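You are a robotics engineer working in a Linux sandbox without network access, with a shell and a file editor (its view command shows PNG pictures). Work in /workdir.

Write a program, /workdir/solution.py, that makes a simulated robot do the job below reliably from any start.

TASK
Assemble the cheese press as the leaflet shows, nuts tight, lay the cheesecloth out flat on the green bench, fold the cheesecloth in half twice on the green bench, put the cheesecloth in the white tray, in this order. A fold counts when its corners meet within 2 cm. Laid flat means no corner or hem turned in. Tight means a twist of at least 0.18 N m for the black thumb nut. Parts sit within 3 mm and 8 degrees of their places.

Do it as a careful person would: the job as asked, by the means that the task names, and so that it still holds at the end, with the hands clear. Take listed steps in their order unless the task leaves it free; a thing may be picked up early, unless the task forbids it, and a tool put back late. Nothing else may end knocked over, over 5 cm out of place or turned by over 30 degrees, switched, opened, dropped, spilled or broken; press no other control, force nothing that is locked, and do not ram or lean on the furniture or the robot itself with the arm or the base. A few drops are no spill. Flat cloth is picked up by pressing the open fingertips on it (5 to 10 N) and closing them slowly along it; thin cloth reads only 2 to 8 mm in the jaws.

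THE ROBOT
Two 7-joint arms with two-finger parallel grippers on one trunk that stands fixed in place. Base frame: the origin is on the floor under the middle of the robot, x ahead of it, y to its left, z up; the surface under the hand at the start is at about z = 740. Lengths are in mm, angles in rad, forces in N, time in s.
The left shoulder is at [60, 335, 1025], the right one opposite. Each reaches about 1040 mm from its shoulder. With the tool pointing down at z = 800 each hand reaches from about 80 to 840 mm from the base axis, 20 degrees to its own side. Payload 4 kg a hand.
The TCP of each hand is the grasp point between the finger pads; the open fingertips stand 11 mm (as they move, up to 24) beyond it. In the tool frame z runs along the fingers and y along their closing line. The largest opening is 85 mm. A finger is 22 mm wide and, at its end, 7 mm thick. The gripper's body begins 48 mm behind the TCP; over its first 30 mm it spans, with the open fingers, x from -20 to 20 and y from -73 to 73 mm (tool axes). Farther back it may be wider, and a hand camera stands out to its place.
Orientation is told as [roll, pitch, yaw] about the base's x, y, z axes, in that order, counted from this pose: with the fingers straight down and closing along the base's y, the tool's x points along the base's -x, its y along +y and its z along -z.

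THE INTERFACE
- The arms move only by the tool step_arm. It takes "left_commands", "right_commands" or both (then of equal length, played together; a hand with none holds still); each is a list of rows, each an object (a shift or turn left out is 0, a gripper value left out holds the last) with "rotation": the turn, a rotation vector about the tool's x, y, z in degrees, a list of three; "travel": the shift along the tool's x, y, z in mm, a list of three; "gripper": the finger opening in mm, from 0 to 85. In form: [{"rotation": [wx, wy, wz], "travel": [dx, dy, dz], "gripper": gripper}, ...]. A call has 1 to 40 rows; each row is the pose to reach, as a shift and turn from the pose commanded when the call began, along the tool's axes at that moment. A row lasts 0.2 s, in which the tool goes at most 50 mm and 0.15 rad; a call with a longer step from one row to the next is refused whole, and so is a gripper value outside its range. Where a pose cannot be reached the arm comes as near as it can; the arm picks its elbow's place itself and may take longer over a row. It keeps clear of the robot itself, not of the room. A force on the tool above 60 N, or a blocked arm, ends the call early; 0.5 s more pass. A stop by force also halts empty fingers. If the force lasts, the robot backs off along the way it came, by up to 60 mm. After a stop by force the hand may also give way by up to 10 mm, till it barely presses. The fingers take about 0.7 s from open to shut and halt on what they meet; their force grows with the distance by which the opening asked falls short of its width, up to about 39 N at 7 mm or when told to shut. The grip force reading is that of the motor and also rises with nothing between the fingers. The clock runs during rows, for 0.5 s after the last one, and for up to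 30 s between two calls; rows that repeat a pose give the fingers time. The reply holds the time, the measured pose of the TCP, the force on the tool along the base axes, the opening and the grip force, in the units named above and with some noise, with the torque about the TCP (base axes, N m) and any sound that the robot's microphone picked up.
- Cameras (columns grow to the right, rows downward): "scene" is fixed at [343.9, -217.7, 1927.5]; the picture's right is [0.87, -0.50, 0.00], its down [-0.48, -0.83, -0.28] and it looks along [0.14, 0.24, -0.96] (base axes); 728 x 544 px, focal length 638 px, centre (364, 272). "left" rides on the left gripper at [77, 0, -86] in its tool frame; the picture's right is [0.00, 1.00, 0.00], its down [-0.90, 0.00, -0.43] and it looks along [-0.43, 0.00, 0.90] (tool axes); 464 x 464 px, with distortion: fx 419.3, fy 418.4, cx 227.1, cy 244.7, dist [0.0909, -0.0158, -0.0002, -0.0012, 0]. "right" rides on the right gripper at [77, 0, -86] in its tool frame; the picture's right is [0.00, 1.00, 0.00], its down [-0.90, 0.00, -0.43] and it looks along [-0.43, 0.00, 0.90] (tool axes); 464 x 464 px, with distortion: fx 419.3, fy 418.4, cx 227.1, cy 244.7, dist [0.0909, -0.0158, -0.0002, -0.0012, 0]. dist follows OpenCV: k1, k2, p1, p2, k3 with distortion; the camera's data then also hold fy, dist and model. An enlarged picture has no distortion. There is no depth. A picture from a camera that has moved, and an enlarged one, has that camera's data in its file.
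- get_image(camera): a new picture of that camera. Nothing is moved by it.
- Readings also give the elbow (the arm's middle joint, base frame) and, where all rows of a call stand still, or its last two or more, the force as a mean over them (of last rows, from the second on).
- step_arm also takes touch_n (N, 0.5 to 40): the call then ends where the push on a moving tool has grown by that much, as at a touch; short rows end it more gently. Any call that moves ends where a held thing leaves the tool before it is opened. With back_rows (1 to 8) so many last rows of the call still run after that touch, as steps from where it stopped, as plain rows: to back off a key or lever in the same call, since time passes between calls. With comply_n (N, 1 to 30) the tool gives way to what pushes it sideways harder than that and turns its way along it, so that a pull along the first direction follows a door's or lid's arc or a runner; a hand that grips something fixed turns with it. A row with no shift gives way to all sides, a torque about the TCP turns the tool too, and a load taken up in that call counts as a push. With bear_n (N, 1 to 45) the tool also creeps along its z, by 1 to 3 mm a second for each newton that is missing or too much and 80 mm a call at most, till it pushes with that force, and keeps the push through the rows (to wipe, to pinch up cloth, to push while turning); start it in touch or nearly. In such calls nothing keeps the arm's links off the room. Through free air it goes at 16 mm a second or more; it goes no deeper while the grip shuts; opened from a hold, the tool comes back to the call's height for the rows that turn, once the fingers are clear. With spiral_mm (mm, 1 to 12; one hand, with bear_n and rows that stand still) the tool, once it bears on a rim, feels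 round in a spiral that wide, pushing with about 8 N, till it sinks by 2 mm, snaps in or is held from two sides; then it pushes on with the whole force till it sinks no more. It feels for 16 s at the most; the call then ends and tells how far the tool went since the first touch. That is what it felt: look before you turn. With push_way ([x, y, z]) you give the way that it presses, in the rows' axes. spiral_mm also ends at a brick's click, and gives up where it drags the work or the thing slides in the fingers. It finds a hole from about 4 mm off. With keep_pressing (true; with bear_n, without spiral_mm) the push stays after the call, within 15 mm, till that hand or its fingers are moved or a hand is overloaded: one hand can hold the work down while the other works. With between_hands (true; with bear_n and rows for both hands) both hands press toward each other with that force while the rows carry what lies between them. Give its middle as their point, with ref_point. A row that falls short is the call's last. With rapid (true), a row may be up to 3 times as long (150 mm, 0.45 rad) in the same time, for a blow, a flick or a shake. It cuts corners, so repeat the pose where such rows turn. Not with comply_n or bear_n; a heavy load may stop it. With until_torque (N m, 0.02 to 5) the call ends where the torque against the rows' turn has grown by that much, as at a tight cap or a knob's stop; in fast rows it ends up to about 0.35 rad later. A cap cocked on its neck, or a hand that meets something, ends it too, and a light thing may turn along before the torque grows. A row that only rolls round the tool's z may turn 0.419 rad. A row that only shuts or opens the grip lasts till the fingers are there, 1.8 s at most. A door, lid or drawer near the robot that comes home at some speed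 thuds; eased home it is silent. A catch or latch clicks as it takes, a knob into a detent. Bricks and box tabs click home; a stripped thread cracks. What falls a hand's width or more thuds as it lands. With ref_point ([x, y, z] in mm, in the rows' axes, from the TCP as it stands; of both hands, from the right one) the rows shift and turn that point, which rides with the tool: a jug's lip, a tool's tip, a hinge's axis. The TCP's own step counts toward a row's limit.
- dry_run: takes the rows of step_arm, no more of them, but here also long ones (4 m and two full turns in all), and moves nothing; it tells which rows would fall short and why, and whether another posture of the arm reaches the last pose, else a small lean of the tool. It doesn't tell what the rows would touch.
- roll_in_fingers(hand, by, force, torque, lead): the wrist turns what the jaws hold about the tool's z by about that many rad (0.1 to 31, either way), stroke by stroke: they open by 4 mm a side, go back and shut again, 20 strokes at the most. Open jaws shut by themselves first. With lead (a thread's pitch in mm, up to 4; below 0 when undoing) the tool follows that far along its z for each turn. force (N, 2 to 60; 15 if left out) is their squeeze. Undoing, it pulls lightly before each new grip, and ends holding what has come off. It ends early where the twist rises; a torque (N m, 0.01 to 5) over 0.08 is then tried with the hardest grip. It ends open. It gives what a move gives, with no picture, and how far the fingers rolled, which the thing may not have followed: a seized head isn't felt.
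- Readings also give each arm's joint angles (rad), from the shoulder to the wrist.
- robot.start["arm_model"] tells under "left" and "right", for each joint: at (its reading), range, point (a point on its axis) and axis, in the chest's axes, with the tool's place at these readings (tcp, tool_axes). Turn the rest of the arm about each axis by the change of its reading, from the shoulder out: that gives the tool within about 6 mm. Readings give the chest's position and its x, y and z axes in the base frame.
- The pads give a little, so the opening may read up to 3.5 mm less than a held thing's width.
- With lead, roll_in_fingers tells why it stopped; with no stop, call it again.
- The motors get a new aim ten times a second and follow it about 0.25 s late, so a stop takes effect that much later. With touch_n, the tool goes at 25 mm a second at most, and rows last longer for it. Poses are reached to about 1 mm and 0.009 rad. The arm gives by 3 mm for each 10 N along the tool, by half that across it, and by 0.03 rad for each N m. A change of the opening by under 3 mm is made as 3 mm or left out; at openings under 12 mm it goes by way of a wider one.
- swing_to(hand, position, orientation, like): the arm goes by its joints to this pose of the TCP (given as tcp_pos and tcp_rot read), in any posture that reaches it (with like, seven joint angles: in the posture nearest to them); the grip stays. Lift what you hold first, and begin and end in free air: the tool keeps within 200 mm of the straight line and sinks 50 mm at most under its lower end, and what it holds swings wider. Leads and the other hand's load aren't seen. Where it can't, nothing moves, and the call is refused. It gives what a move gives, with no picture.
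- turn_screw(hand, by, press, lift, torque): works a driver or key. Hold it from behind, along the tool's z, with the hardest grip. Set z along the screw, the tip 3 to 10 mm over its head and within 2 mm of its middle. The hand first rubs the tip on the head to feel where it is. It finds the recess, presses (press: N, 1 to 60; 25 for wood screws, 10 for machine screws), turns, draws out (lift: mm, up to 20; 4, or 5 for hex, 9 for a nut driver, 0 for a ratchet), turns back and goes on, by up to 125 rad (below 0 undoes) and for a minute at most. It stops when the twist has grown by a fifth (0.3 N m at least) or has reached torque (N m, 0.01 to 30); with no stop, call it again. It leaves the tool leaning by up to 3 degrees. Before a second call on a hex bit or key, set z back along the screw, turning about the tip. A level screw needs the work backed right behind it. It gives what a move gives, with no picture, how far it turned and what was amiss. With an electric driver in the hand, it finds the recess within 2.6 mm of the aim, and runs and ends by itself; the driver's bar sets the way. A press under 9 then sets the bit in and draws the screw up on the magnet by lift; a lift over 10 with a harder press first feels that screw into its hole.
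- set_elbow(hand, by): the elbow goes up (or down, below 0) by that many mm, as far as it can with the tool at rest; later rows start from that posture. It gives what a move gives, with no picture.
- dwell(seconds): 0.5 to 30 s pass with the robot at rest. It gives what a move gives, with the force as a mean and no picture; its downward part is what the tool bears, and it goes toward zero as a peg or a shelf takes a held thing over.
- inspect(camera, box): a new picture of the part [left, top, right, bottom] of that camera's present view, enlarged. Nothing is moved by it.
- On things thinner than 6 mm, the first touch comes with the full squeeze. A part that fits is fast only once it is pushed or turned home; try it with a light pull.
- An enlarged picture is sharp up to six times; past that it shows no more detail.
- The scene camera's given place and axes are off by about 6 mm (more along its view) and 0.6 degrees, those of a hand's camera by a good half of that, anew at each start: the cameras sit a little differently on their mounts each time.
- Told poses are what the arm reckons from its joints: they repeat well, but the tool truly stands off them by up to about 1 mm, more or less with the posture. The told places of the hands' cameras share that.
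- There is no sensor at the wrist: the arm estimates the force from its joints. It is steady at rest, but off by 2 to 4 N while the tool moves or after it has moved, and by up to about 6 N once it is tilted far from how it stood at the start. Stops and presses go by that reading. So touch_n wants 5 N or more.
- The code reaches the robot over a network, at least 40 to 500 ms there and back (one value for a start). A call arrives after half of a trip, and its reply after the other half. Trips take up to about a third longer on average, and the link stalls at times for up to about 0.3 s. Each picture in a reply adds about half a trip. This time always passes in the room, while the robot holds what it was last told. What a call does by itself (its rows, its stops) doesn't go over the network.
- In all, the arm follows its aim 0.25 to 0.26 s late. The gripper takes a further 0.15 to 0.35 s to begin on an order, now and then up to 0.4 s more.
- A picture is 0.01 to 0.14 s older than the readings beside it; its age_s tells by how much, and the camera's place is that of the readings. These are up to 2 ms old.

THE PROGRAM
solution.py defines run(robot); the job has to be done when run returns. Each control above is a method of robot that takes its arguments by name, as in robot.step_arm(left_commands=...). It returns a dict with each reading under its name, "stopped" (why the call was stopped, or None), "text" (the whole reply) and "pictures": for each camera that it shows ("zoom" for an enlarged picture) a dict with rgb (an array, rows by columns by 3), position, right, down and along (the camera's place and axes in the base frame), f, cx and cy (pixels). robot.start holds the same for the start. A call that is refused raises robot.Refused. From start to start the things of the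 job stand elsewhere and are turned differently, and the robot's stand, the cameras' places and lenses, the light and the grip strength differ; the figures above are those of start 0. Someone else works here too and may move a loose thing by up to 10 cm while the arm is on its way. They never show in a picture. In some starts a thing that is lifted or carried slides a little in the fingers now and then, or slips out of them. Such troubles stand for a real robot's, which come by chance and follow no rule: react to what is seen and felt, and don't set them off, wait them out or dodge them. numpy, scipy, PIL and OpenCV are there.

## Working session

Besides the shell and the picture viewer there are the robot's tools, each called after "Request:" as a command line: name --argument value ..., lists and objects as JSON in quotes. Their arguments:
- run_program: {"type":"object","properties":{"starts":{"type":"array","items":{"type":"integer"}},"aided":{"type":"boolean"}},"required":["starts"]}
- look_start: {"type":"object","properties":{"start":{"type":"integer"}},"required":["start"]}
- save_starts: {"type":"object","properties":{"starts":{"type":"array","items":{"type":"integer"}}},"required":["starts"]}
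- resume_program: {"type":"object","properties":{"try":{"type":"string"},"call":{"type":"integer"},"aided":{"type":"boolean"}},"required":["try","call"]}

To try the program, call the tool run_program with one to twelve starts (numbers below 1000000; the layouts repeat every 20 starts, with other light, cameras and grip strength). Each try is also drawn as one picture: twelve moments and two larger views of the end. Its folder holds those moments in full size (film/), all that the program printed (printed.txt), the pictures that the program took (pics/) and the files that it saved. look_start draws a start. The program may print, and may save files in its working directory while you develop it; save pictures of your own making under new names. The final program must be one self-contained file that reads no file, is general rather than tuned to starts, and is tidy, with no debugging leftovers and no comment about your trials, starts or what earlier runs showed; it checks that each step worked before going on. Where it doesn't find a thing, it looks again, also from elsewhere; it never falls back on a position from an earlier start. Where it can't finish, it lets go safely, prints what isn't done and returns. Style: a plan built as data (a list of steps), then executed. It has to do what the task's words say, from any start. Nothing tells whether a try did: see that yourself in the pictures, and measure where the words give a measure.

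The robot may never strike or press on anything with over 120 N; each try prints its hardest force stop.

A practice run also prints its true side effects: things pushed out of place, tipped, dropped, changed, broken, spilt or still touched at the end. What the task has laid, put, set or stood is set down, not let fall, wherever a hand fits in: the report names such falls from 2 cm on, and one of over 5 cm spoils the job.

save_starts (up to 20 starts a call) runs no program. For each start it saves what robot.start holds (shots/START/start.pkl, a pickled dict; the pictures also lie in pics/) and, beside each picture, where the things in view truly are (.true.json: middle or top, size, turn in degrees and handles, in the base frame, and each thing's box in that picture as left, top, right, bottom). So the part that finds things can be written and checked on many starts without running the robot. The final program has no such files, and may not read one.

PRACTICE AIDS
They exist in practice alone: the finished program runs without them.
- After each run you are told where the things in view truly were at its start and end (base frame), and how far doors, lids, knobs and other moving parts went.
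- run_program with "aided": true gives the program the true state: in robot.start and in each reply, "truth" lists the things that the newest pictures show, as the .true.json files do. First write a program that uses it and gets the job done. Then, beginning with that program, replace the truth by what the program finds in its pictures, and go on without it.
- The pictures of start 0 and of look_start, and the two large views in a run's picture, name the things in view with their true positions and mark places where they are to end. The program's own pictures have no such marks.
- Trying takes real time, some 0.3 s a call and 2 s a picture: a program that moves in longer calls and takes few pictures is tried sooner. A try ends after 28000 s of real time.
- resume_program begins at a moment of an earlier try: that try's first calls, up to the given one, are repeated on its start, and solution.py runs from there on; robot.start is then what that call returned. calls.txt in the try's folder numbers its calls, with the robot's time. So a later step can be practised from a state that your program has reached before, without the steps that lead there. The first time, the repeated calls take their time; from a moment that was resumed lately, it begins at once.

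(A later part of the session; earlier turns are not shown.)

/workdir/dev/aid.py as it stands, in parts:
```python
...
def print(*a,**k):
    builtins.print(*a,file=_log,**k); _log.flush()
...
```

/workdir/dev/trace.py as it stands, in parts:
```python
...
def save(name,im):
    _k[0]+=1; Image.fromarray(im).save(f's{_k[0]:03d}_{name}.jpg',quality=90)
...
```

```bash
cd /workdir; cat dev/aid.py dev/cl3.py dev/main_d1.py dev/cs3.sh dev/build.sh dev/trace.py; grep -n "def fold_flip" -A48 runs/046_start73/solution.py
```

```text
import pickle
from PIL import Image
np.set_printoptions(precision=1,suppress=True,linewidth=200)
def proj(c,P):
    d=np.asarray(P,float)-c['position']; z=d@c['along']
    return np.stack([c['cx']+c['f']*(d@c['right'])/z,c['cy']+c['f']*(d@c['down'])/z],-1)
def things(T):
    if isinstance(T,dict): T=T.get('scene',T)
    if isinstance(T,dict): T=T['things']
    return T
def thing(r,n):
    return [t for t in things(r['truth']) if t['name']==n]
_k=[0]
def snap(g,name,c,half=220,z=760):
    sc=g.robot.start['pictures']['scene'] if 'scene' in g.robot.start['pictures'] else SC[0]
    P=np.array([[c[0]+a*half,c[1]+b*half,z] for a in(-1,1) for b in(-1,1)]); u=proj(sc,P)
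    box=np.clip([*u.min(0),*u.max(0)],0,[728,544,728,544])
    r=g.call('inspect',camera='scene',box=[int(x) for x in box])
    _k[0]+=1; Image.fromarray(r['pictures']['zoom']['rgb']).save(f's{_k[0]:02d}_{name}.png')
    return r
SC=[None]
def hsnap(g,name,h):
    r=g.call('get_image',camera=h)
    _k[0]+=1; Image.fromarray(r['pictures'][h]['rgb']).save(f's{_k[0]:02d}_{name}.png')
    return r
def state(g,tag,hands=HANDS):
    print(tag,'t',g.reading['time_s'],*[f"{h[0]}: {g.tool(h).p} F{g.force(h)} gap {g.gap(h)} grip {g.reading[h+'_grasp_force']}" for h in hands], g.reading['stopped'] or '')
import os,re
def startno():
    m=re.search(r'start(\d+)',os.getcwd()); return int(m.group(1)) if m else -1
def cloth(r):
    c=thing(r,'cheesecloth')
    if not c: print('no cloth'); return None
    c=c[0]; print('   cloth',np.array(c['own_corners']).astype(int).tolist(),'top',c['top_z'],'open',c['lies_open']); return np.array(c['own_corners'])
import builtins
_log=open('log.txt','a')
def print(*a,**k):
    builtins.print(*a,file=_log,**k); _log.flush()
_call=Arms.call
def _logged(self,name,**k):
    try: r=_call(self,name,**k)
    except Trouble as e:
        print('  !!',e); raise
    self.ncall=getattr(self,'ncall',0)+1
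    if 'left_tcp_pos' in r:
        extra=[l for l in r['text'].split('\n') if not re.match(r'(left_|right_|chest|time_s|(left|right) joints allow)',l)]
        extra=[l.split('; the commanded')[0] for l in extra if 'as much as was asked' not in l and 'amount asked' not in l and not l.startswith('picture')]
        if extra: print(f'  #{self.ncall} {name}:',' | '.join(extra)[:400])
        if any('short' in l for l in extra): print('     q',np.array(r['left_joint angles']).round(2).tolist(),np.array(r['right_joint angles']).round(2).tolist())
    return r
Arms.call=_logged
LAST=[None]
_call2=Arms.call
def _keepreply(self,name,**k):
    r=_call2(self,name,**k)
    if r.get('pictures') and 'truth' in r: LAST[0]=r
    return r
Arms.call=_keepreply
J=[None]
_init=Job.__init__
def _i(self,robot): _init(self,robot); J[0]=self
Job.__init__=_i
def truecorners():
    c=thing(LAST[0],'cheesecloth') if LAST[0] else None; return np.array(c[0]['own_corners']) if c else np.zeros((4,3))
def spreadof(K): return '%d/%d'%tuple(round(max(norm((a-b)[:n]) for a in K for b in K)) for n in(2,3))
def I(v): return np.rint(v).astype(int).tolist()
def zs(job,tag,cam='right'):
    r=job.arms.call('get_image',camera=cam); _k[0]+=1; Image.fromarray(r['pictures'][cam]['rgb']).save(f's{_k[0]:02d}_{tag}.png')
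    pickle.dump((r['pictures'][cam],job.arms.tool(cam).p,job.arms.tool(cam).R,job.arms.gap(cam),job.mounts[cam],truecorners()),open(f's{_k[0]:02d}_{tag}.pkl','wb'))
TAG=['']
_zoom=Job.zoom
def _z(self,*a):
    v=_zoom(self,*a); _k[0]+=1; Image.fromarray(v.rgb).save(f's{_k[0]:02d}_z{TAG[0]}.png')
    pickle.dump((LAST[0] and LAST[0]['pictures'].get('zoom'),self.mounts['scene'],truecorners()),open(f's{_k[0]:02d}_z{TAG[0]}.pkl','wb')); return v
Job.zoom=_z
_ch=check_holding
def check_holding(job,hands=HANDS):
    print(' g',*[job.arms.gap(h) for h in hands])
    if HOLDPICS[0]:
        zs(job,'hold',[*hands][-1]); K=truecorners(); print('  S',spreadof(K),'z',I(K[:,2]-740))
    _ch(job,hands)
HOLDPICS=[False]
_pinch=pinch
def pinch(job,nips,*a,**k):
    K=truecorners(); out=[]
    for n in nips.values():
        D=Frame(n.moved(a[0]/2).point,about_z(n.out)).local(K); out+=[[I(d[:2]) for d in D if norm(d[:2])<35]]
    print(' b',*out); _pinch(job,nips,*a,**k)
_see=see_cloth
def see_cloth(job):
    s=_see(job); K=truecorners(); L=s.frame.local(K); c=thing(LAST[0],'cheesecloth') if LAST[0] else None; t=TAG[0]
    if t=='F0': print('F0',I(s.size),'K',*[I(l) for l in L],'open',c and c[0]['lies_open'])
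    if t=='F1': print('F1',I(s.size),'miss',I((K[0]-K[3])@s.frame.R),I((K[1]-K[2])@s.frame.R))
    if t in('F2','T'):
        D=(K-K.mean(0))@s.frame.R; print(t,I(s.size),'SPREAD',spreadof(K),'x',I(D[:,0]),'y',I(D[:,1]),'z',I(K[:,2]-740))
    TAG[0]=''; return s
_sm=smooth_corner
def smooth_corner(job,sheet,hand,nip):
    local = Frame(nip.point, about_z(nip.out)).local(sheet.outline)
    print(' e',round(float((truecorners()[3]-nip.point)@along(nip.out))),round(local[np.abs(local[:, 1] + 4 * nip.camera) < 9, 0].max(initial=0))); _sm(job,sheet,hand,nip)
def calib(job):
    if not LAST[0]: return
    true=View(job.arms.robot.start['pictures']['scene']); t=(thing(LAST[0],'white tray') or thing(LAST[0],'cloth tray'))
    job.survey(); s=see_tray(job); t=(thing(LAST[0],'white tray') or thing(LAST[0],'cloth tray'))[0]; print('tray err',(s.p-vec(*t.get('centre',t.get('top'))))[:2])
def variant():
    f='/workdir/dev/counter'; v=int(open(f).read()); open(f,'w').write(str(v+1)); return v
def run(robot):
    job=Job(robot); g=job.arms; n=startno(); v=VAR.get(n,{})
    print('V',v)
    try:
        if 'mock' not in os.getcwd(): find_base(job); find_tray(job)
        zs(job,'tray','left'); calib(job)
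        lay_flat(job)
        TAG[0]='F0'; fold_once(job)
        TAG[0]='F1'; HOLDPICS[0]=True; fold_again(job)
        TAG[0]='F2'; put_in_tray(job,**v)
        TAG[0]='T'; see_cloth(job)
    except Trouble as t:
        print('TROUBLE',t); g.move_both({h:[g.aim[h]]*3 for h in HANDS},grip=40); job.survey()
VAR={213:{},233:dict(opening=30),74:{},94:dict(height=58),76:dict(opening=30,height=85),60:{},63:dict(force=9)}
#!/bin/bash
for d in $(ls -d /workdir/runs/$1* | sort -V); do echo "## $(basename $d) $(grep -v 'stops so far[^|]*$\|^ *q \|get_image: *$\|inspect: *$' $d/log.txt | cut -c1-${2:-110} | tr '\n' ';' | sed 's/  */ /g; s/, /,/g') $(grep -A12 Traceback $d/printed.txt | tail -4)"; done
#!/bin/bash
# usage: build.sh [dev mains...]  -> solution.py
cd /workdir
cat dev/[1-9][0-9]_*.py "$@" > solution.py && python3 -m py_compile solution.py
import functools,traceback,time
def fmt(v):
    if isinstance(v,Frame): return f"F{v.p.round(1)}y{math.degrees(v.yaw):.1f}t{math.degrees(v.tilt):.1f}"
    if isinstance(v,Pose): return f"P{v.p.round(1)}y{v.yaw:.2f}l{norm(v.lean):.2f}"
    if isinstance(v,(Part,)): return v.kind.name
    if isinstance(v,Kind): return v.name
    if isinstance(v,(float,np.floating)): return f'{v:.2f}'
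    if isinstance(v,(tuple,list)): return '('+', '.join(fmt(x) for x in v[:4])+')'
    if isinstance(v,(Job,View,Arms,dict)): return '.'
    return str(v)[:60]
J=[None]
def save(name,im):
    _k[0]+=1; Image.fromarray(im).save(f's{_k[0]:03d}_{name}.jpg',quality=90)
def draw(name,view,items):
    im=cv2.resize(view.rgb,None,fx=1.5,fy=1.5,interpolation=cv2.INTER_CUBIC)
    for shape,fr in items:
        for u in visible_edges(view,shape,fr)[1]: cv2.circle(im,(int(((u[0]+.5)*1.5-.5)*16),int(((u[1]+.5)*1.5-.5)*16)),20,(0,255,255),-1,cv2.LINE_AA,4)
    save(name,im)
def traced(name,after=None,owner=None,quiet=False):
    f=getattr(owner,name) if owner else globals()[name]
    @functools.wraps(f)
    def w(*a,**k):
        try: r=f(*a,**k)
        except Trouble as e:
            print(f'{name} TROUBLE {e}'); raise
        x=after(r,*a,**k) if after else ''
        if not quiet: print(f"[{J[0].arms.reading['time_s']:.0f}s #{J[0].arms.ncall}] {name}({','.join(fmt(v) for v in a if fmt(v)!='.')}) -> {fmt(r)} {x or ''}")
        return r
    setattr(owner,name,w) if owner else globals().__setitem__(name,w)
_init=Job.__init__
def _i(self,robot): _init(self,robot); J[0]=self; self.arms.ncall=0
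Job.__init__=_i
def _keep(name,o):
    if os.environ.get('KEEP','1')=='1': pickle.dump(o,open(f'k{_k[0]:03d}_{name}.pkl','wb'))
_look=Job.look
def _lk(self,hand):
    v=_look(self,hand); return v
traced('find_nearby',lambda r,v,k,*a: draw('near_'+k.name,v,[(k.shape,r[0])]))
traced('find_from_afar')
traced('sight_base',lambda r,j,v,**k: (draw('base',v,[(BASE.shape,j.base)]), f'{fmt(j.base)} a={agreement([v],BASE.shape,j.base):.2f}')[1])
def _sh(r,j,v):
    b=v.blockers.pop(); draw('held',v,[b]); a=agreement([v],*b); v.blockers.append(b); return f'{fmt(j.carried[1])} axis{np.degrees(j.carried[1].R[:2,2])} a={a:.2f}'
traced('sight_held',_sh)
traced('find_base',lambda r,j: f"{fmt(j.base)} mount {j.mounts['left'][:3]} {np.degrees(j.mounts['left'][3:]).round(2).tolist()}")
traced('take',lambda r,j,*a: f"held {fmt(j.carried[1])} gap {j.arms.gap('left')}")
traced('set_down'); traced('check_seat',lambda r,j,p,x: r[0] is not None and f'off {(j.base@Frame(vec(x,0,p.seat))).local(r[0].p)}')
traced('lower',lambda r,a,h,*x,**k:f'{a.tool(h).p}',Arms); traced('settle',lambda r,a,h,p:f'err {a.tool(h).p-p.p}',Arms)
1614:def fold_flip(job,s,far,mode):
1615-    g=job.arms; N,_=end_nips(s,far); held=scoop(job,N,44,8,5); st=lambda d,z,r=0: posed(held,d,z,r); out={h:along(n.out) for h,n in held.items()}
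1616-    carry(job,st(0,20),st(10,150),st(70,305),speed=170,rest=1); check_holding(job)
1617-    carry(job,st(70,283),st(-140,46),st(-190,13),st(-237,11),speed=150); state2(job,'laid',s,far)
1618-    D=234; p=lambda sh,z,r=0: st(-237+D*sh,z,r); r=.5*(mode=='b')
1619-    carry(job,p(.04,18),p(.42,.42*D),p(.58,.42*D),p(.88,13+.12*D,r),speed=110); carry(job,p(1,8,r),speed=60,rest=1); state2(job,'over',s,far)
1620-    open_along(job,out,46); state2(job,'open',s,far)
1621-    if mode=='c':
1622-        g.move_both({h:[g.aim[h].shifted(UP*3),g.aim[h].shifted(UP*3+out[h]*44)] for h in HANDS},speed=40)
1623-    lift_off(job); state2(job,'off',s,far)
1624-    if mode=='a': wipe(job,held,[(0,22),(8,15),(16,8),(19,5)])
1625-    if mode=='b': wipe(job,held,[(-10,22),(-8,14),(6,12),(22,7),(28,5)])
1626-    if mode=='c': wipe(job,held,[(20,22),(24,5)])
1627-    lift_off(job); state2(job,'wiped',s,far)
1628-def fold_wide(job,s,far,op):
1629-    g=job.arms; N,to=end_nips(s,far); held=scoop(job,N,op,8,5); state2(job,'held',s,far); t=op-5
1630-    ends={h:n.moved(t-5) for h,n in to.items()}; D=np.mean([norm(ends[h].point-held[h].point) for h in held])
1631-    st=lambda sh,z: posed({h:held[h].toward(ends[h],sh) for h in held},0,z)
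1632-    carry(job,st(.04,18),st(.42,.42*D),st(.58,.42*D),st(.88,13+.12*D),speed=110); carry(job,st(1,13),speed=60,rest=1); state2(job,'over',s,far)
1633-    open_along(job,{h:-along(n.out) for h,n in to.items()},56); state2(job,'open',s,far); lift_off(job,by=50); state2(job,'off',s,far)
1634-    wipe(job,to,[(t+15,45),(t+15,12),(t/2-5,11),(t/2-14,6)]); lift_off(job); state2(job,'wiped',s,far)
1635-def fold_mid(job,s,far,mode):
1636-    g=job.arms; C,X,Y=axes(s); near=[h for h in HANDS if h!=far][0]; o=s.frame.yaw-PI/2
1637-    F,E=(C[0]+C[1])/2,(C[2]+C[3])/2
1638-    held={far:Nip(F-X*16+UP*2,o,1,.2),near:Nip(E+X*(13 if mode=='f' else 30)+UP*2,o,1,-.28)}
1639-    if mode=='g':
1640-        n={near:Nip(E,s.frame.yaw+PI,-int(SIDE[near])*-1)}; h1=scoop(job,n,44,8,5); carry(job,posed(h1,0,45),speed=80); state2(job,'hump',s,near)
1641-        g.grip(near,40); lift_off(job,[near]); state2(job,'hump',s,near)
1642-    pinch(job,posed(held),48 if mode=='f' else 60,20 if mode=='f' else 5); state2(job,'held',s,near)
1643-    st=lambda d,z,r=0: posed(held,d,z,r)
1644-    carry(job,st(0,23),st(0,188),speed=130); state2(job,'hang',s,near)
1645-    carry(job,st(-190,190),speed=130,rest=2)
1646-    carry(job,st(-190,154),st(-50,45,-.38),st(-12,12,-.55),st(0,8,-.55),speed=120,rest=1)
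1647-    open_along(job,dict.fromkeys(HANDS,-Y+UP*.52),30); lift_off(job); state2(job,'off',s,near)
1648-def run(robot):
1649-    job=Job(robot); g=job.arms; n=startno(); v=VAR[n]
1650-    print('V',v)
1651-    tray=cheat_calibrate(job)
1652-    try:
1653-        s=see_cloth(job); lane,sp=find_lane(job,160,175,157,vec(480,0,0))
1654-        spread_side(job,s,lane); s=see_cloth(job); C,X,Y=axes(s)
1655-        stretch_pair(job,C[1]+(-X-Y)*14,C[3]+(X+Y)*8)
1656-        s=see_cloth(job); flatrep('s1')
1657-        strip,sp=find_lane(job,85,100,172,vec(420,0,0))
1658-        fold_h(job,s,strip)
1659-        s=see_cloth(job); K=truecorners(); print('F1',I(s.size),'miss',I((K[0]-K[3])@s.frame.R),I((K[1]-K[2])@s.frame.R))
1660-        if v in 'abc': fold_flip(job,s,'right',v)
1661-        elif v in 'de': fold_wide(job,s,'right',82 if v=='d' else 63)
1662-        else: fold_mid(job,s,'right',v)
```

```bash
cd /workdir; for d in runs/046_*; do echo "## $d"; grep -v 'stops so far\|^ *q \|get_image: *$\|inspect: *$' $d/log.txt | cut -c1-170 | tail -9; done 2>/dev/null | head -80; grep -n "def state2" -A8 runs/046_start73/solution.py; grep -n "def end_nips" -A8 runs/046_start73/solution.py;  grep -n "^def wipe" -A8 runs/046_start73/solution.py; ls runs/046_start73
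```

```text
## runs/046_start113
F1 [153, 318] miss [-8, -13, -14] [-1, -2, 0]
 g 6.4 10.0
 g 6.8 3.2
  laid x [8, -12, -5, 8] y [141, -132, -132, 123] z [1, 5, 11, 11]
  over x [7, -10, -4, 8] y [27, -18, -19, 10] z [1, 3, 12, 10]
  open x [3, -4, 0, 1] y [30, -24, -14, 7] z [1, 1, 4, 1]
  off x [4, -2, -4, 2] y [27, -27, -10, 10] z [1, 1, 1, 1]
  wiped x [4, -2, -4, 2] y [28, -27, -12, 11] z [1, 1, 1, 1]
F2 [153, 153] SPREAD 56 x [9, -7, -7, 4] y [27, -27, -11, 11] z [1, 1, 1, 1]
## runs/046_start133
 g 1.6 2.0
F1 [155, 324] miss [5, -14, -2] [-9, -31, 1]
 g 3.6 4.8
  held x [-5, 9, 7, -11] y [-123, 116, 116, -109] z [1, 8, 3, 3]
  over x [-8, 14, 8, -14] y [-38, 31, 32, -24] z [1, 13, 11, 2]
  open x [-17, 20, 18, -21] y [-37, 19, 41, -23] z [1, 15, 9, 1]
  off x [-17, 20, 18, -21] y [-37, 19, 41, -23] z [1, 15, 9, 1]
  wiped x [-23, 22, 23, -22] y [-17, 5, 14, -3] z [1, 20, 22, 2]
F2 [163, 141] SPREAD 55 x [-13, 17, 14, -18] y [-25, 15, 23, -12] z [1, 21, 23, 2]
## runs/046_start153
V e
 g 1.6 1.6
 g 1.2 1.6
TROUBLE the left hand does not hold the cloth
## runs/046_start173
 g 2.9 3.5
 g 1.9 1.9
 g 1.9 1.9
F1 [152, 319] miss [5, -10, -1] [0, -10, 1]
 g 7.2 6.7
  held x [1, 1, 1, -2] y [-142, 133, 139, -131] z [1, 2, 1, 3]
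  hang x [7, -7, -2, 3] y [-4, 3, 4, -3] z [28, 28, 41, 41]
  off x [8, -4, -7, 3] y [7, 6, -6, -7] z [1, 1, 2, 1]
F2 [159, 161] SPREAD 20 x [8, -4, -7, 3] y [7, 6, -6, -7] z [1, 1, 2, 1]
## runs/046_start193
F1 [164, 321] miss [40, -14, -10] [14, -12, -1]
 g 1.9
  hump x [29, 7, -14, -22] y [-165, 145, 141, -121] z [1, 1, 1, 8]
  hump x [29, 7, -14, -22] y [-164, 146, 146, -128] z [1, 2, 2, 10]
 g 3.7 3.3
  held x [39, 13, -26, -26] y [-150, 134, 114, -99] z [1, 2, 1, 10]
  hang x [54, 11, -39, -25] y [-25, 14, 11, 0] z [13, 44, 64, 79]
  off x [86, 17, -46, -57] y [38, 13, -11, -39] z [1, 4, 1, 1]
F2 [180, 158] SPREAD 163 x [89, 18, -47, -60] y [31, 11, -8, -35] z [1, 4, 1, 1]
## runs/046_start73
F1 [157, 317] miss [0, 1, -1] [1, 4, 0]
 g 6.0 6.5
 g 5.2 4.8
  laid x [-6, 8, 6, -8] y [145, -141, -141, 137] z [1, 5, 6, 1]
  over x [-9, 10, 8, -10] y [28, -25, -24, 21] z [1, 2, 4, 1]
  open x [-10, 10, 10, -10] y [24, -29, -11, 17] z [1, 2, 3, 1]
  off x [-10, 10, 10, -10] y [24, -29, -11, 17] z [1, 2, 3, 1]
  wiped x [-14, 13, 15, -14] y [15, -30, 7, 8] z [1, 2, 3, 1]
F2 [173, 154] SPREAD 52 x [-13, 12, 15, -14] y [15, -30, 6, 9] z [1, 2, 3, 1]
## runs/046_start93
F1 [154, 316] miss [1, -2, -1] [1, -1, 0]
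 g 4.0 3.6
 g 3.6 3.6
  laid x [6, -6, -8, 8] y [143, -138, -137, 132] z [1, 5, 5, 1]
  over x [5, -5, -7, 7] y [30, -23, -24, 17] z [1, 3, 6, 3]
  open x [5, -5, -8, 8] y [20, -13, -14, 7] z [1, 1, 3, 2]
  off x [6, -6, -8, 8] y [19, -12, -13, 6] z [1, 1, 3, 2]
  wiped x [7, -6, -9, 8] y [15, -8, -8, 1] z [1, 1, 2, 1]
F2 [163, 156] SPREAD 28 x [7, -6, -9, 8] y [15, -8, -8, 1] z [1, 1, 2, 1]
1605:def state2(job,tag,s,cam):
1606-    zs(job,tag,cam); K=truecorners(); D=(K-K.mean(0))@s.frame.R; print(' ',tag,'x',I(D[:,0]),'y',I(D[:,1]),'z',I(K[:,2]-740))
1607-def end_nips(s,far):
1608-    C,X,Y=axes(s); near=[h for h in HANDS if h!=far][0]; k=int(SIDE[far]); o=s.frame.yaw-k*PI/2
1609-    a,b=((C[0],C[3]),(C[1],C[2]))[::k]
1610-    return [{far:Nip(e[0]-X*20,o,k,.2),near:Nip(e[1]+X*18,o,k,-.28)} for e in (a,b)]
1611-def wipe(job,held,strokes,force=0):
1612-    st=lambda d,z:{h:n.moved(d,z+11*abs(math.sin(n.splay))).pose(h) for h,n in held.items()}
1613-    carry(job,st(strokes[0][0],45),grip=0,rest=3); carry(job,*[st(*x) for x in strokes],speed=50)
1607:def end_nips(s,far):
1608-    C,X,Y=axes(s); near=[h for h in HANDS if h!=far][0]; k=int(SIDE[far]); o=s.frame.yaw-k*PI/2
1609-    a,b=((C[0],C[3]),(C[1],C[2]))[::k]
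1610-    return [{far:Nip(e[0]-X*20,o,k,.2),near:Nip(e[1]+X*18,o,k,-.28)} for e in (a,b)]
1611-def wipe(job,held,strokes,force=0):
1612-    st=lambda d,z:{h:n.moved(d,z+11*abs(math.sin(n.splay))).pose(h) for h,n in held.items()}
1613-    carry(job,st(strokes[0][0],45),grip=0,rest=3); carry(job,*[st(*x) for x in strokes],speed=50)
1614-def fold_flip(job,s,far,mode):
1615-    g=job.arms; N,_=end_nips(s,far); held=scoop(job,N,44,8,5); st=lambda d,z,r=0: posed(held,d,z,r); out={h:along(n.out) for h,n in held.items()}
1611:def wipe(job,held,strokes,force=0):
1612-    st=lambda d,z:{h:n.moved(d,z+11*abs(math.sin(n.splay))).pose(h) for h,n in held.items()}
1613-    carry(job,st(strokes[0][0],45),grip=0,rest=3); carry(job,*[st(*x) for x in strokes],speed=50)
1614-def fold_flip(job,s,far,mode):
1615-    g=job.arms; N,_=end_nips(s,far); held=scoop(job,N,44,8,5); st=lambda d,z,r=0: posed(held,d,z,r); out={h:along(n.out) for h,n in held.items()}
1616-    carry(job,st(0,20),st(10,150),st(70,305),speed=170,rest=1); check_holding(job)
1617-    carry(job,st(70,283),st(-140,46),st(-190,13),st(-237,11),speed=150); state2(job,'laid',s,far)
1618-    D=234; p=lambda sh,z,r=0: st(-237+D*sh,z,r); r=.5*(mode=='b')
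1619-    carry(job,p(.04,18),p(.42,.42*D),p(.58,.42*D),p(.88,13+.12*D,r),speed=110); carry(job,p(1,8,r),speed=60,rest=1); state2(job,'over',s,far)
calls.txt
film
film.png
log.txt
pics
printed.txt
s01_z.png
s02_s.png
s03_z.png
s04_z.png
s05_z.png
s06_laid.png
s07_over.png
s08_open.png
s09_off.png
s10_wiped.png
s11_z.png
solution.py
```

```bash
cd /workdir; cat dev/grid.py | head -30; PER=6 python3 dev/grid.py 046 'laid,over,open,off,wiped,s11_z' 250 73 93 113
```

```text
import sys,glob,os,numpy as np,cv2
from PIL import Image
runs,pats,w=sys.argv[1].split(','),sys.argv[2].split(','),int(sys.argv[3]) if len(sys.argv)>3 else 220
only=sys.argv[4].split(',') if len(sys.argv)>4 else None
rows=[]
for run in runs:
  for d in sorted(glob.glob(f'/workdir/runs/{run}_start*'),key=lambda d:int(d.split('start')[1].split('_')[0])):
    if only and d.split('start')[1] not in only: continue
    fs=sorted(f for p in pats for f in glob.glob(f'{d}/{p}'))
    ims=[cv2.resize(np.array(Image.open(f).convert('RGB')),(w,w),interpolation=cv2.INTER_AREA) for f in fs]
    if ims: cv2.putText(ims[0],d.split('start')[1],(3,18),0,.6,(255,0,255),2); rows.append(ims)
n=max(map(len,rows)); per=max(1,int(os.environ.get('PER',n)))
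rows=[r[i:i+per] for r in rows for i in range(0,len(r),per)]; n=min(n,per)
Image.fromarray(np.vstack([np.hstack(r+[np.zeros((w,w,3),np.uint8)]*(n-len(r))) for r in rows])).save('/workdir/v/a.png')Traceback (most recent call last):
  File "/workdir/dev/grid.py", line 12, in <module>
    n=max(map(len,rows)); per=max(1,int(os.environ.get('PER',n)))
ValueError: max() iterable argument is empty
```

View /workdir/v/a.png

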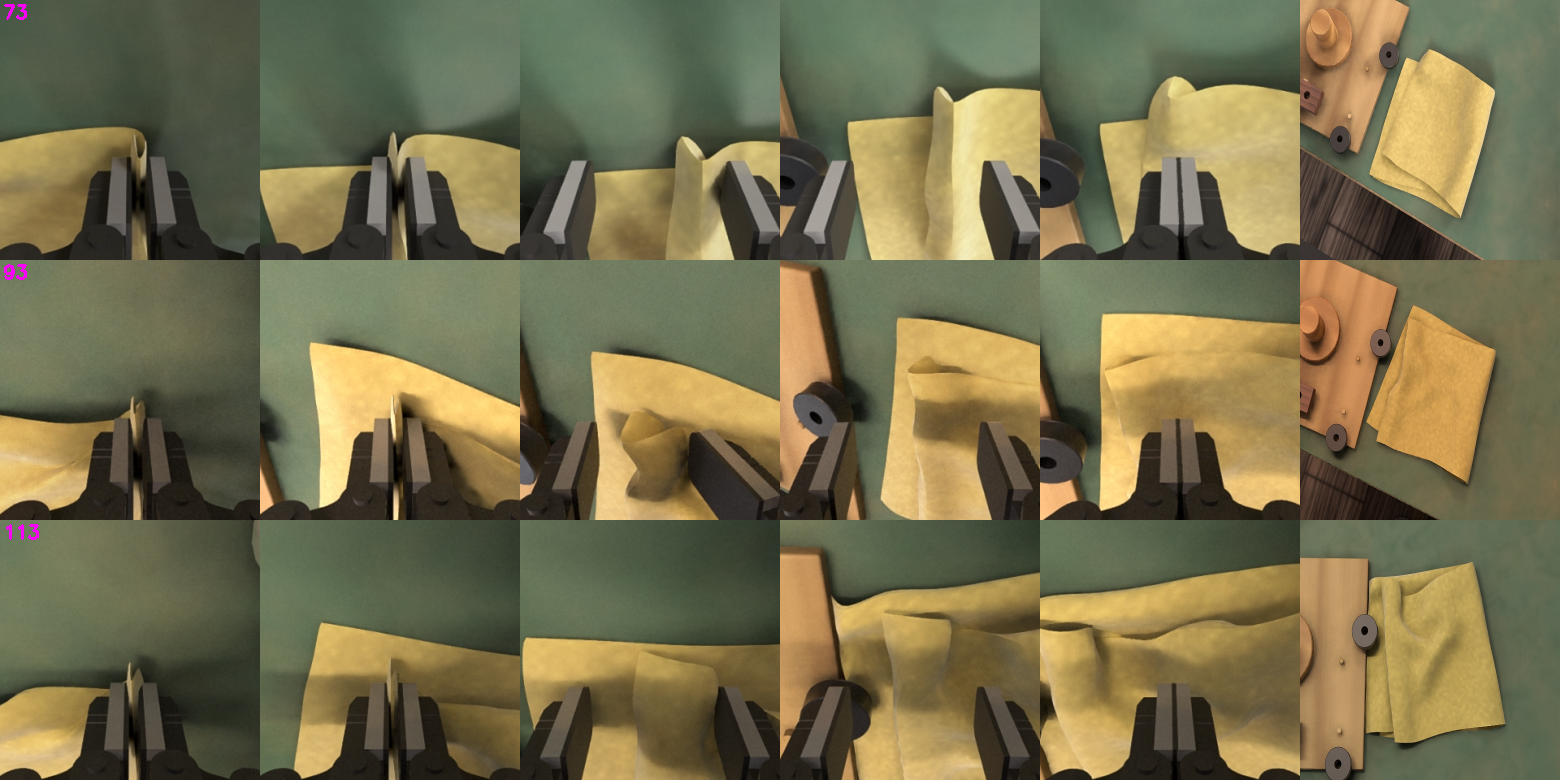

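```bash
cd /workdir; PER=7 python3 - <<'E'
import glob,numpy as np,cv2
from PIL import Image
fs=sorted(glob.glob('runs/056_*/s01_tray.png')); print(fs)
ims=[cv2.resize(np.array(Image.open(f).convert('RGB')),(300,300)) for f in fs]
g=sorted(glob.glob('runs/056_start233/pics/*')); print(g)
ims.append(cv2.resize(np.array(Image.open([x for x in g if x.endswith('left.png')][-1]).convert('RGB')),(300,300)))
while len(ims)<8: ims.append(np.zeros((300,300,3),np.uint8))
Image.fromarray(np.vstack([np.hstack(ims[:4]),np.hstack(ims[4:8])])).save('v/a.png')
E
cat dev/mock.py | head -60
```

```text
['runs/056_start213/s01_tray.png', 'runs/056_start60/s01_tray.png', 'runs/056_start63/s01_tray.png', 'runs/056_start74/s01_tray.png', 'runs/056_start76/s01_tray.png', 'runs/056_start94/s01_tray.png']
['runs/056_start233/pics/000_left.json', 'runs/056_start233/pics/000_left.png', 'runs/056_start233/pics/000_right.json', 'runs/056_start233/pics/000_right.png', 'runs/056_start233/pics/000_scene.json', 'runs/056_start233/pics/000_scene.png', 'runs/056_start233/pics/001_scene.json', 'runs/056_start233/pics/001_scene.png', 'runs/056_start233/pics/006_scene.json', 'runs/056_start233/pics/006_scene.png', 'runs/056_start233/pics/009_left.json', 'runs/056_start233/pics/009_left.png', 'runs/056_start233/pics/012_left.json', 'runs/056_start233/pics/012_left.png', 'runs/056_start233/pics/015_left.json', 'runs/056_start233/pics/015_left.png', 'runs/056_start233/pics/019_scene.json', 'runs/056_start233/pics/019_scene.png', 'runs/056_start233/pics/022_left.json', 'runs/056_start233/pics/022_left.png', 'runs/056_start233/pics/026_scene.json', 'runs/056_start233/pics/026_scene.png']
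import pickle,json,glob,sys,os,runpy,copy,numpy as np
from scipy.spatial.transform import Rotation as Rt
FD=np.diag([-1.,1,-1])
class Robot:
    class Refused(Exception): pass
    def __init__(s,n):
        s.start=pickle.load(open(f'/workdir/shots/{n}/start.pkl','rb'))
        T=json.load(open(sorted(glob.glob(f'/workdir/shots/{n}/pics/*scene*.true.json'))[0])); s.start['truth']=T if isinstance(T,list) else T['things']
        s.r={k:v for k,v in s.start.items() if k!='pictures'}; s.r['text']=''; s.r['stopped']=None; s.n=0
    def rep(s,**p): s.n+=1; return {**copy.deepcopy({k:v for k,v in s.r.items() if k!='arm_model'}),'pictures':p}
    def step_arm(s,**k):
        for h in('left','right'):
            R=k.get(h+'_commands')
            if not R: continue
            assert len(R)<=40
            p=np.array(s.r[h+'_tcp_pos']); M=Rt.from_euler('xyz',s.r[h+'_tcp_rot']).as_matrix()@FD; lt=np.zeros(3); lr=Rt.identity()
            for r in R:
                t=np.array(r['travel']); q=Rt.from_rotvec(np.radians(r['rotation']))
                if np.linalg.norm(t-lt)>50.01 or (q*lr.inv()).magnitude()>.4191 or np.linalg.norm((q*lr.inv()).as_rotvec()[:2])>.1501: print('LONG ROW',h,t-lt,(q*lr.inv()).magnitude())
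                lt,lr=t,q
                if 'gripper' in r: assert 0<=r['gripper']<=85; s.r[h+'_finger_gap']=max(3,r['gripper'])
            s.r[h+'_tcp_pos']=(p+M@lt).tolist(); s.r[h+'_tcp_rot']=Rt.from_matrix(M@lr.as_matrix()@FD).as_euler('xyz').tolist(); s.j(h)
        return s.rep()
    def j(s,h):
        sd=1 if h=='left' else -1; p=s.r[h+'_tcp_pos']; y=s.r[h+'_tcp_rot'][2]-np.pi-np.arctan2(p[1]-335*sd,p[0]-60)
        s.r[h+'_joint angles']=[0,.5,0,1.4,0,1.3,-sd*((y+np.pi)%(2*np.pi)-np.pi)]
    def swing_to(s,hand,position,orientation,like=None):
        s.r[hand+'_tcp_pos']=position; s.r[hand+'_tcp_rot']=orientation; s.j(hand); return s.rep()
    def get_image(s,camera): return s.rep(**{camera:s.start['pictures'][camera]})
    def inspect(s,camera,box): return s.rep(zoom=s.start['pictures'][camera])
    def __getattr__(s,n): return lambda **k:s.rep()
for a in sys.argv[1:]:
    d=f'/tmp/mock_start{a}'; os.system(f'rm -rf {d}; mkdir {d}'); os.chdir(d); R=Robot(2)
    runpy.run_path('/workdir/solution.py')['run'](R)
    L=open('log.txt').read().strip().split('\n') if os.path.exists('log.txt') else ['']
    print(a,'calls',R.n,L[-1][:100])
```

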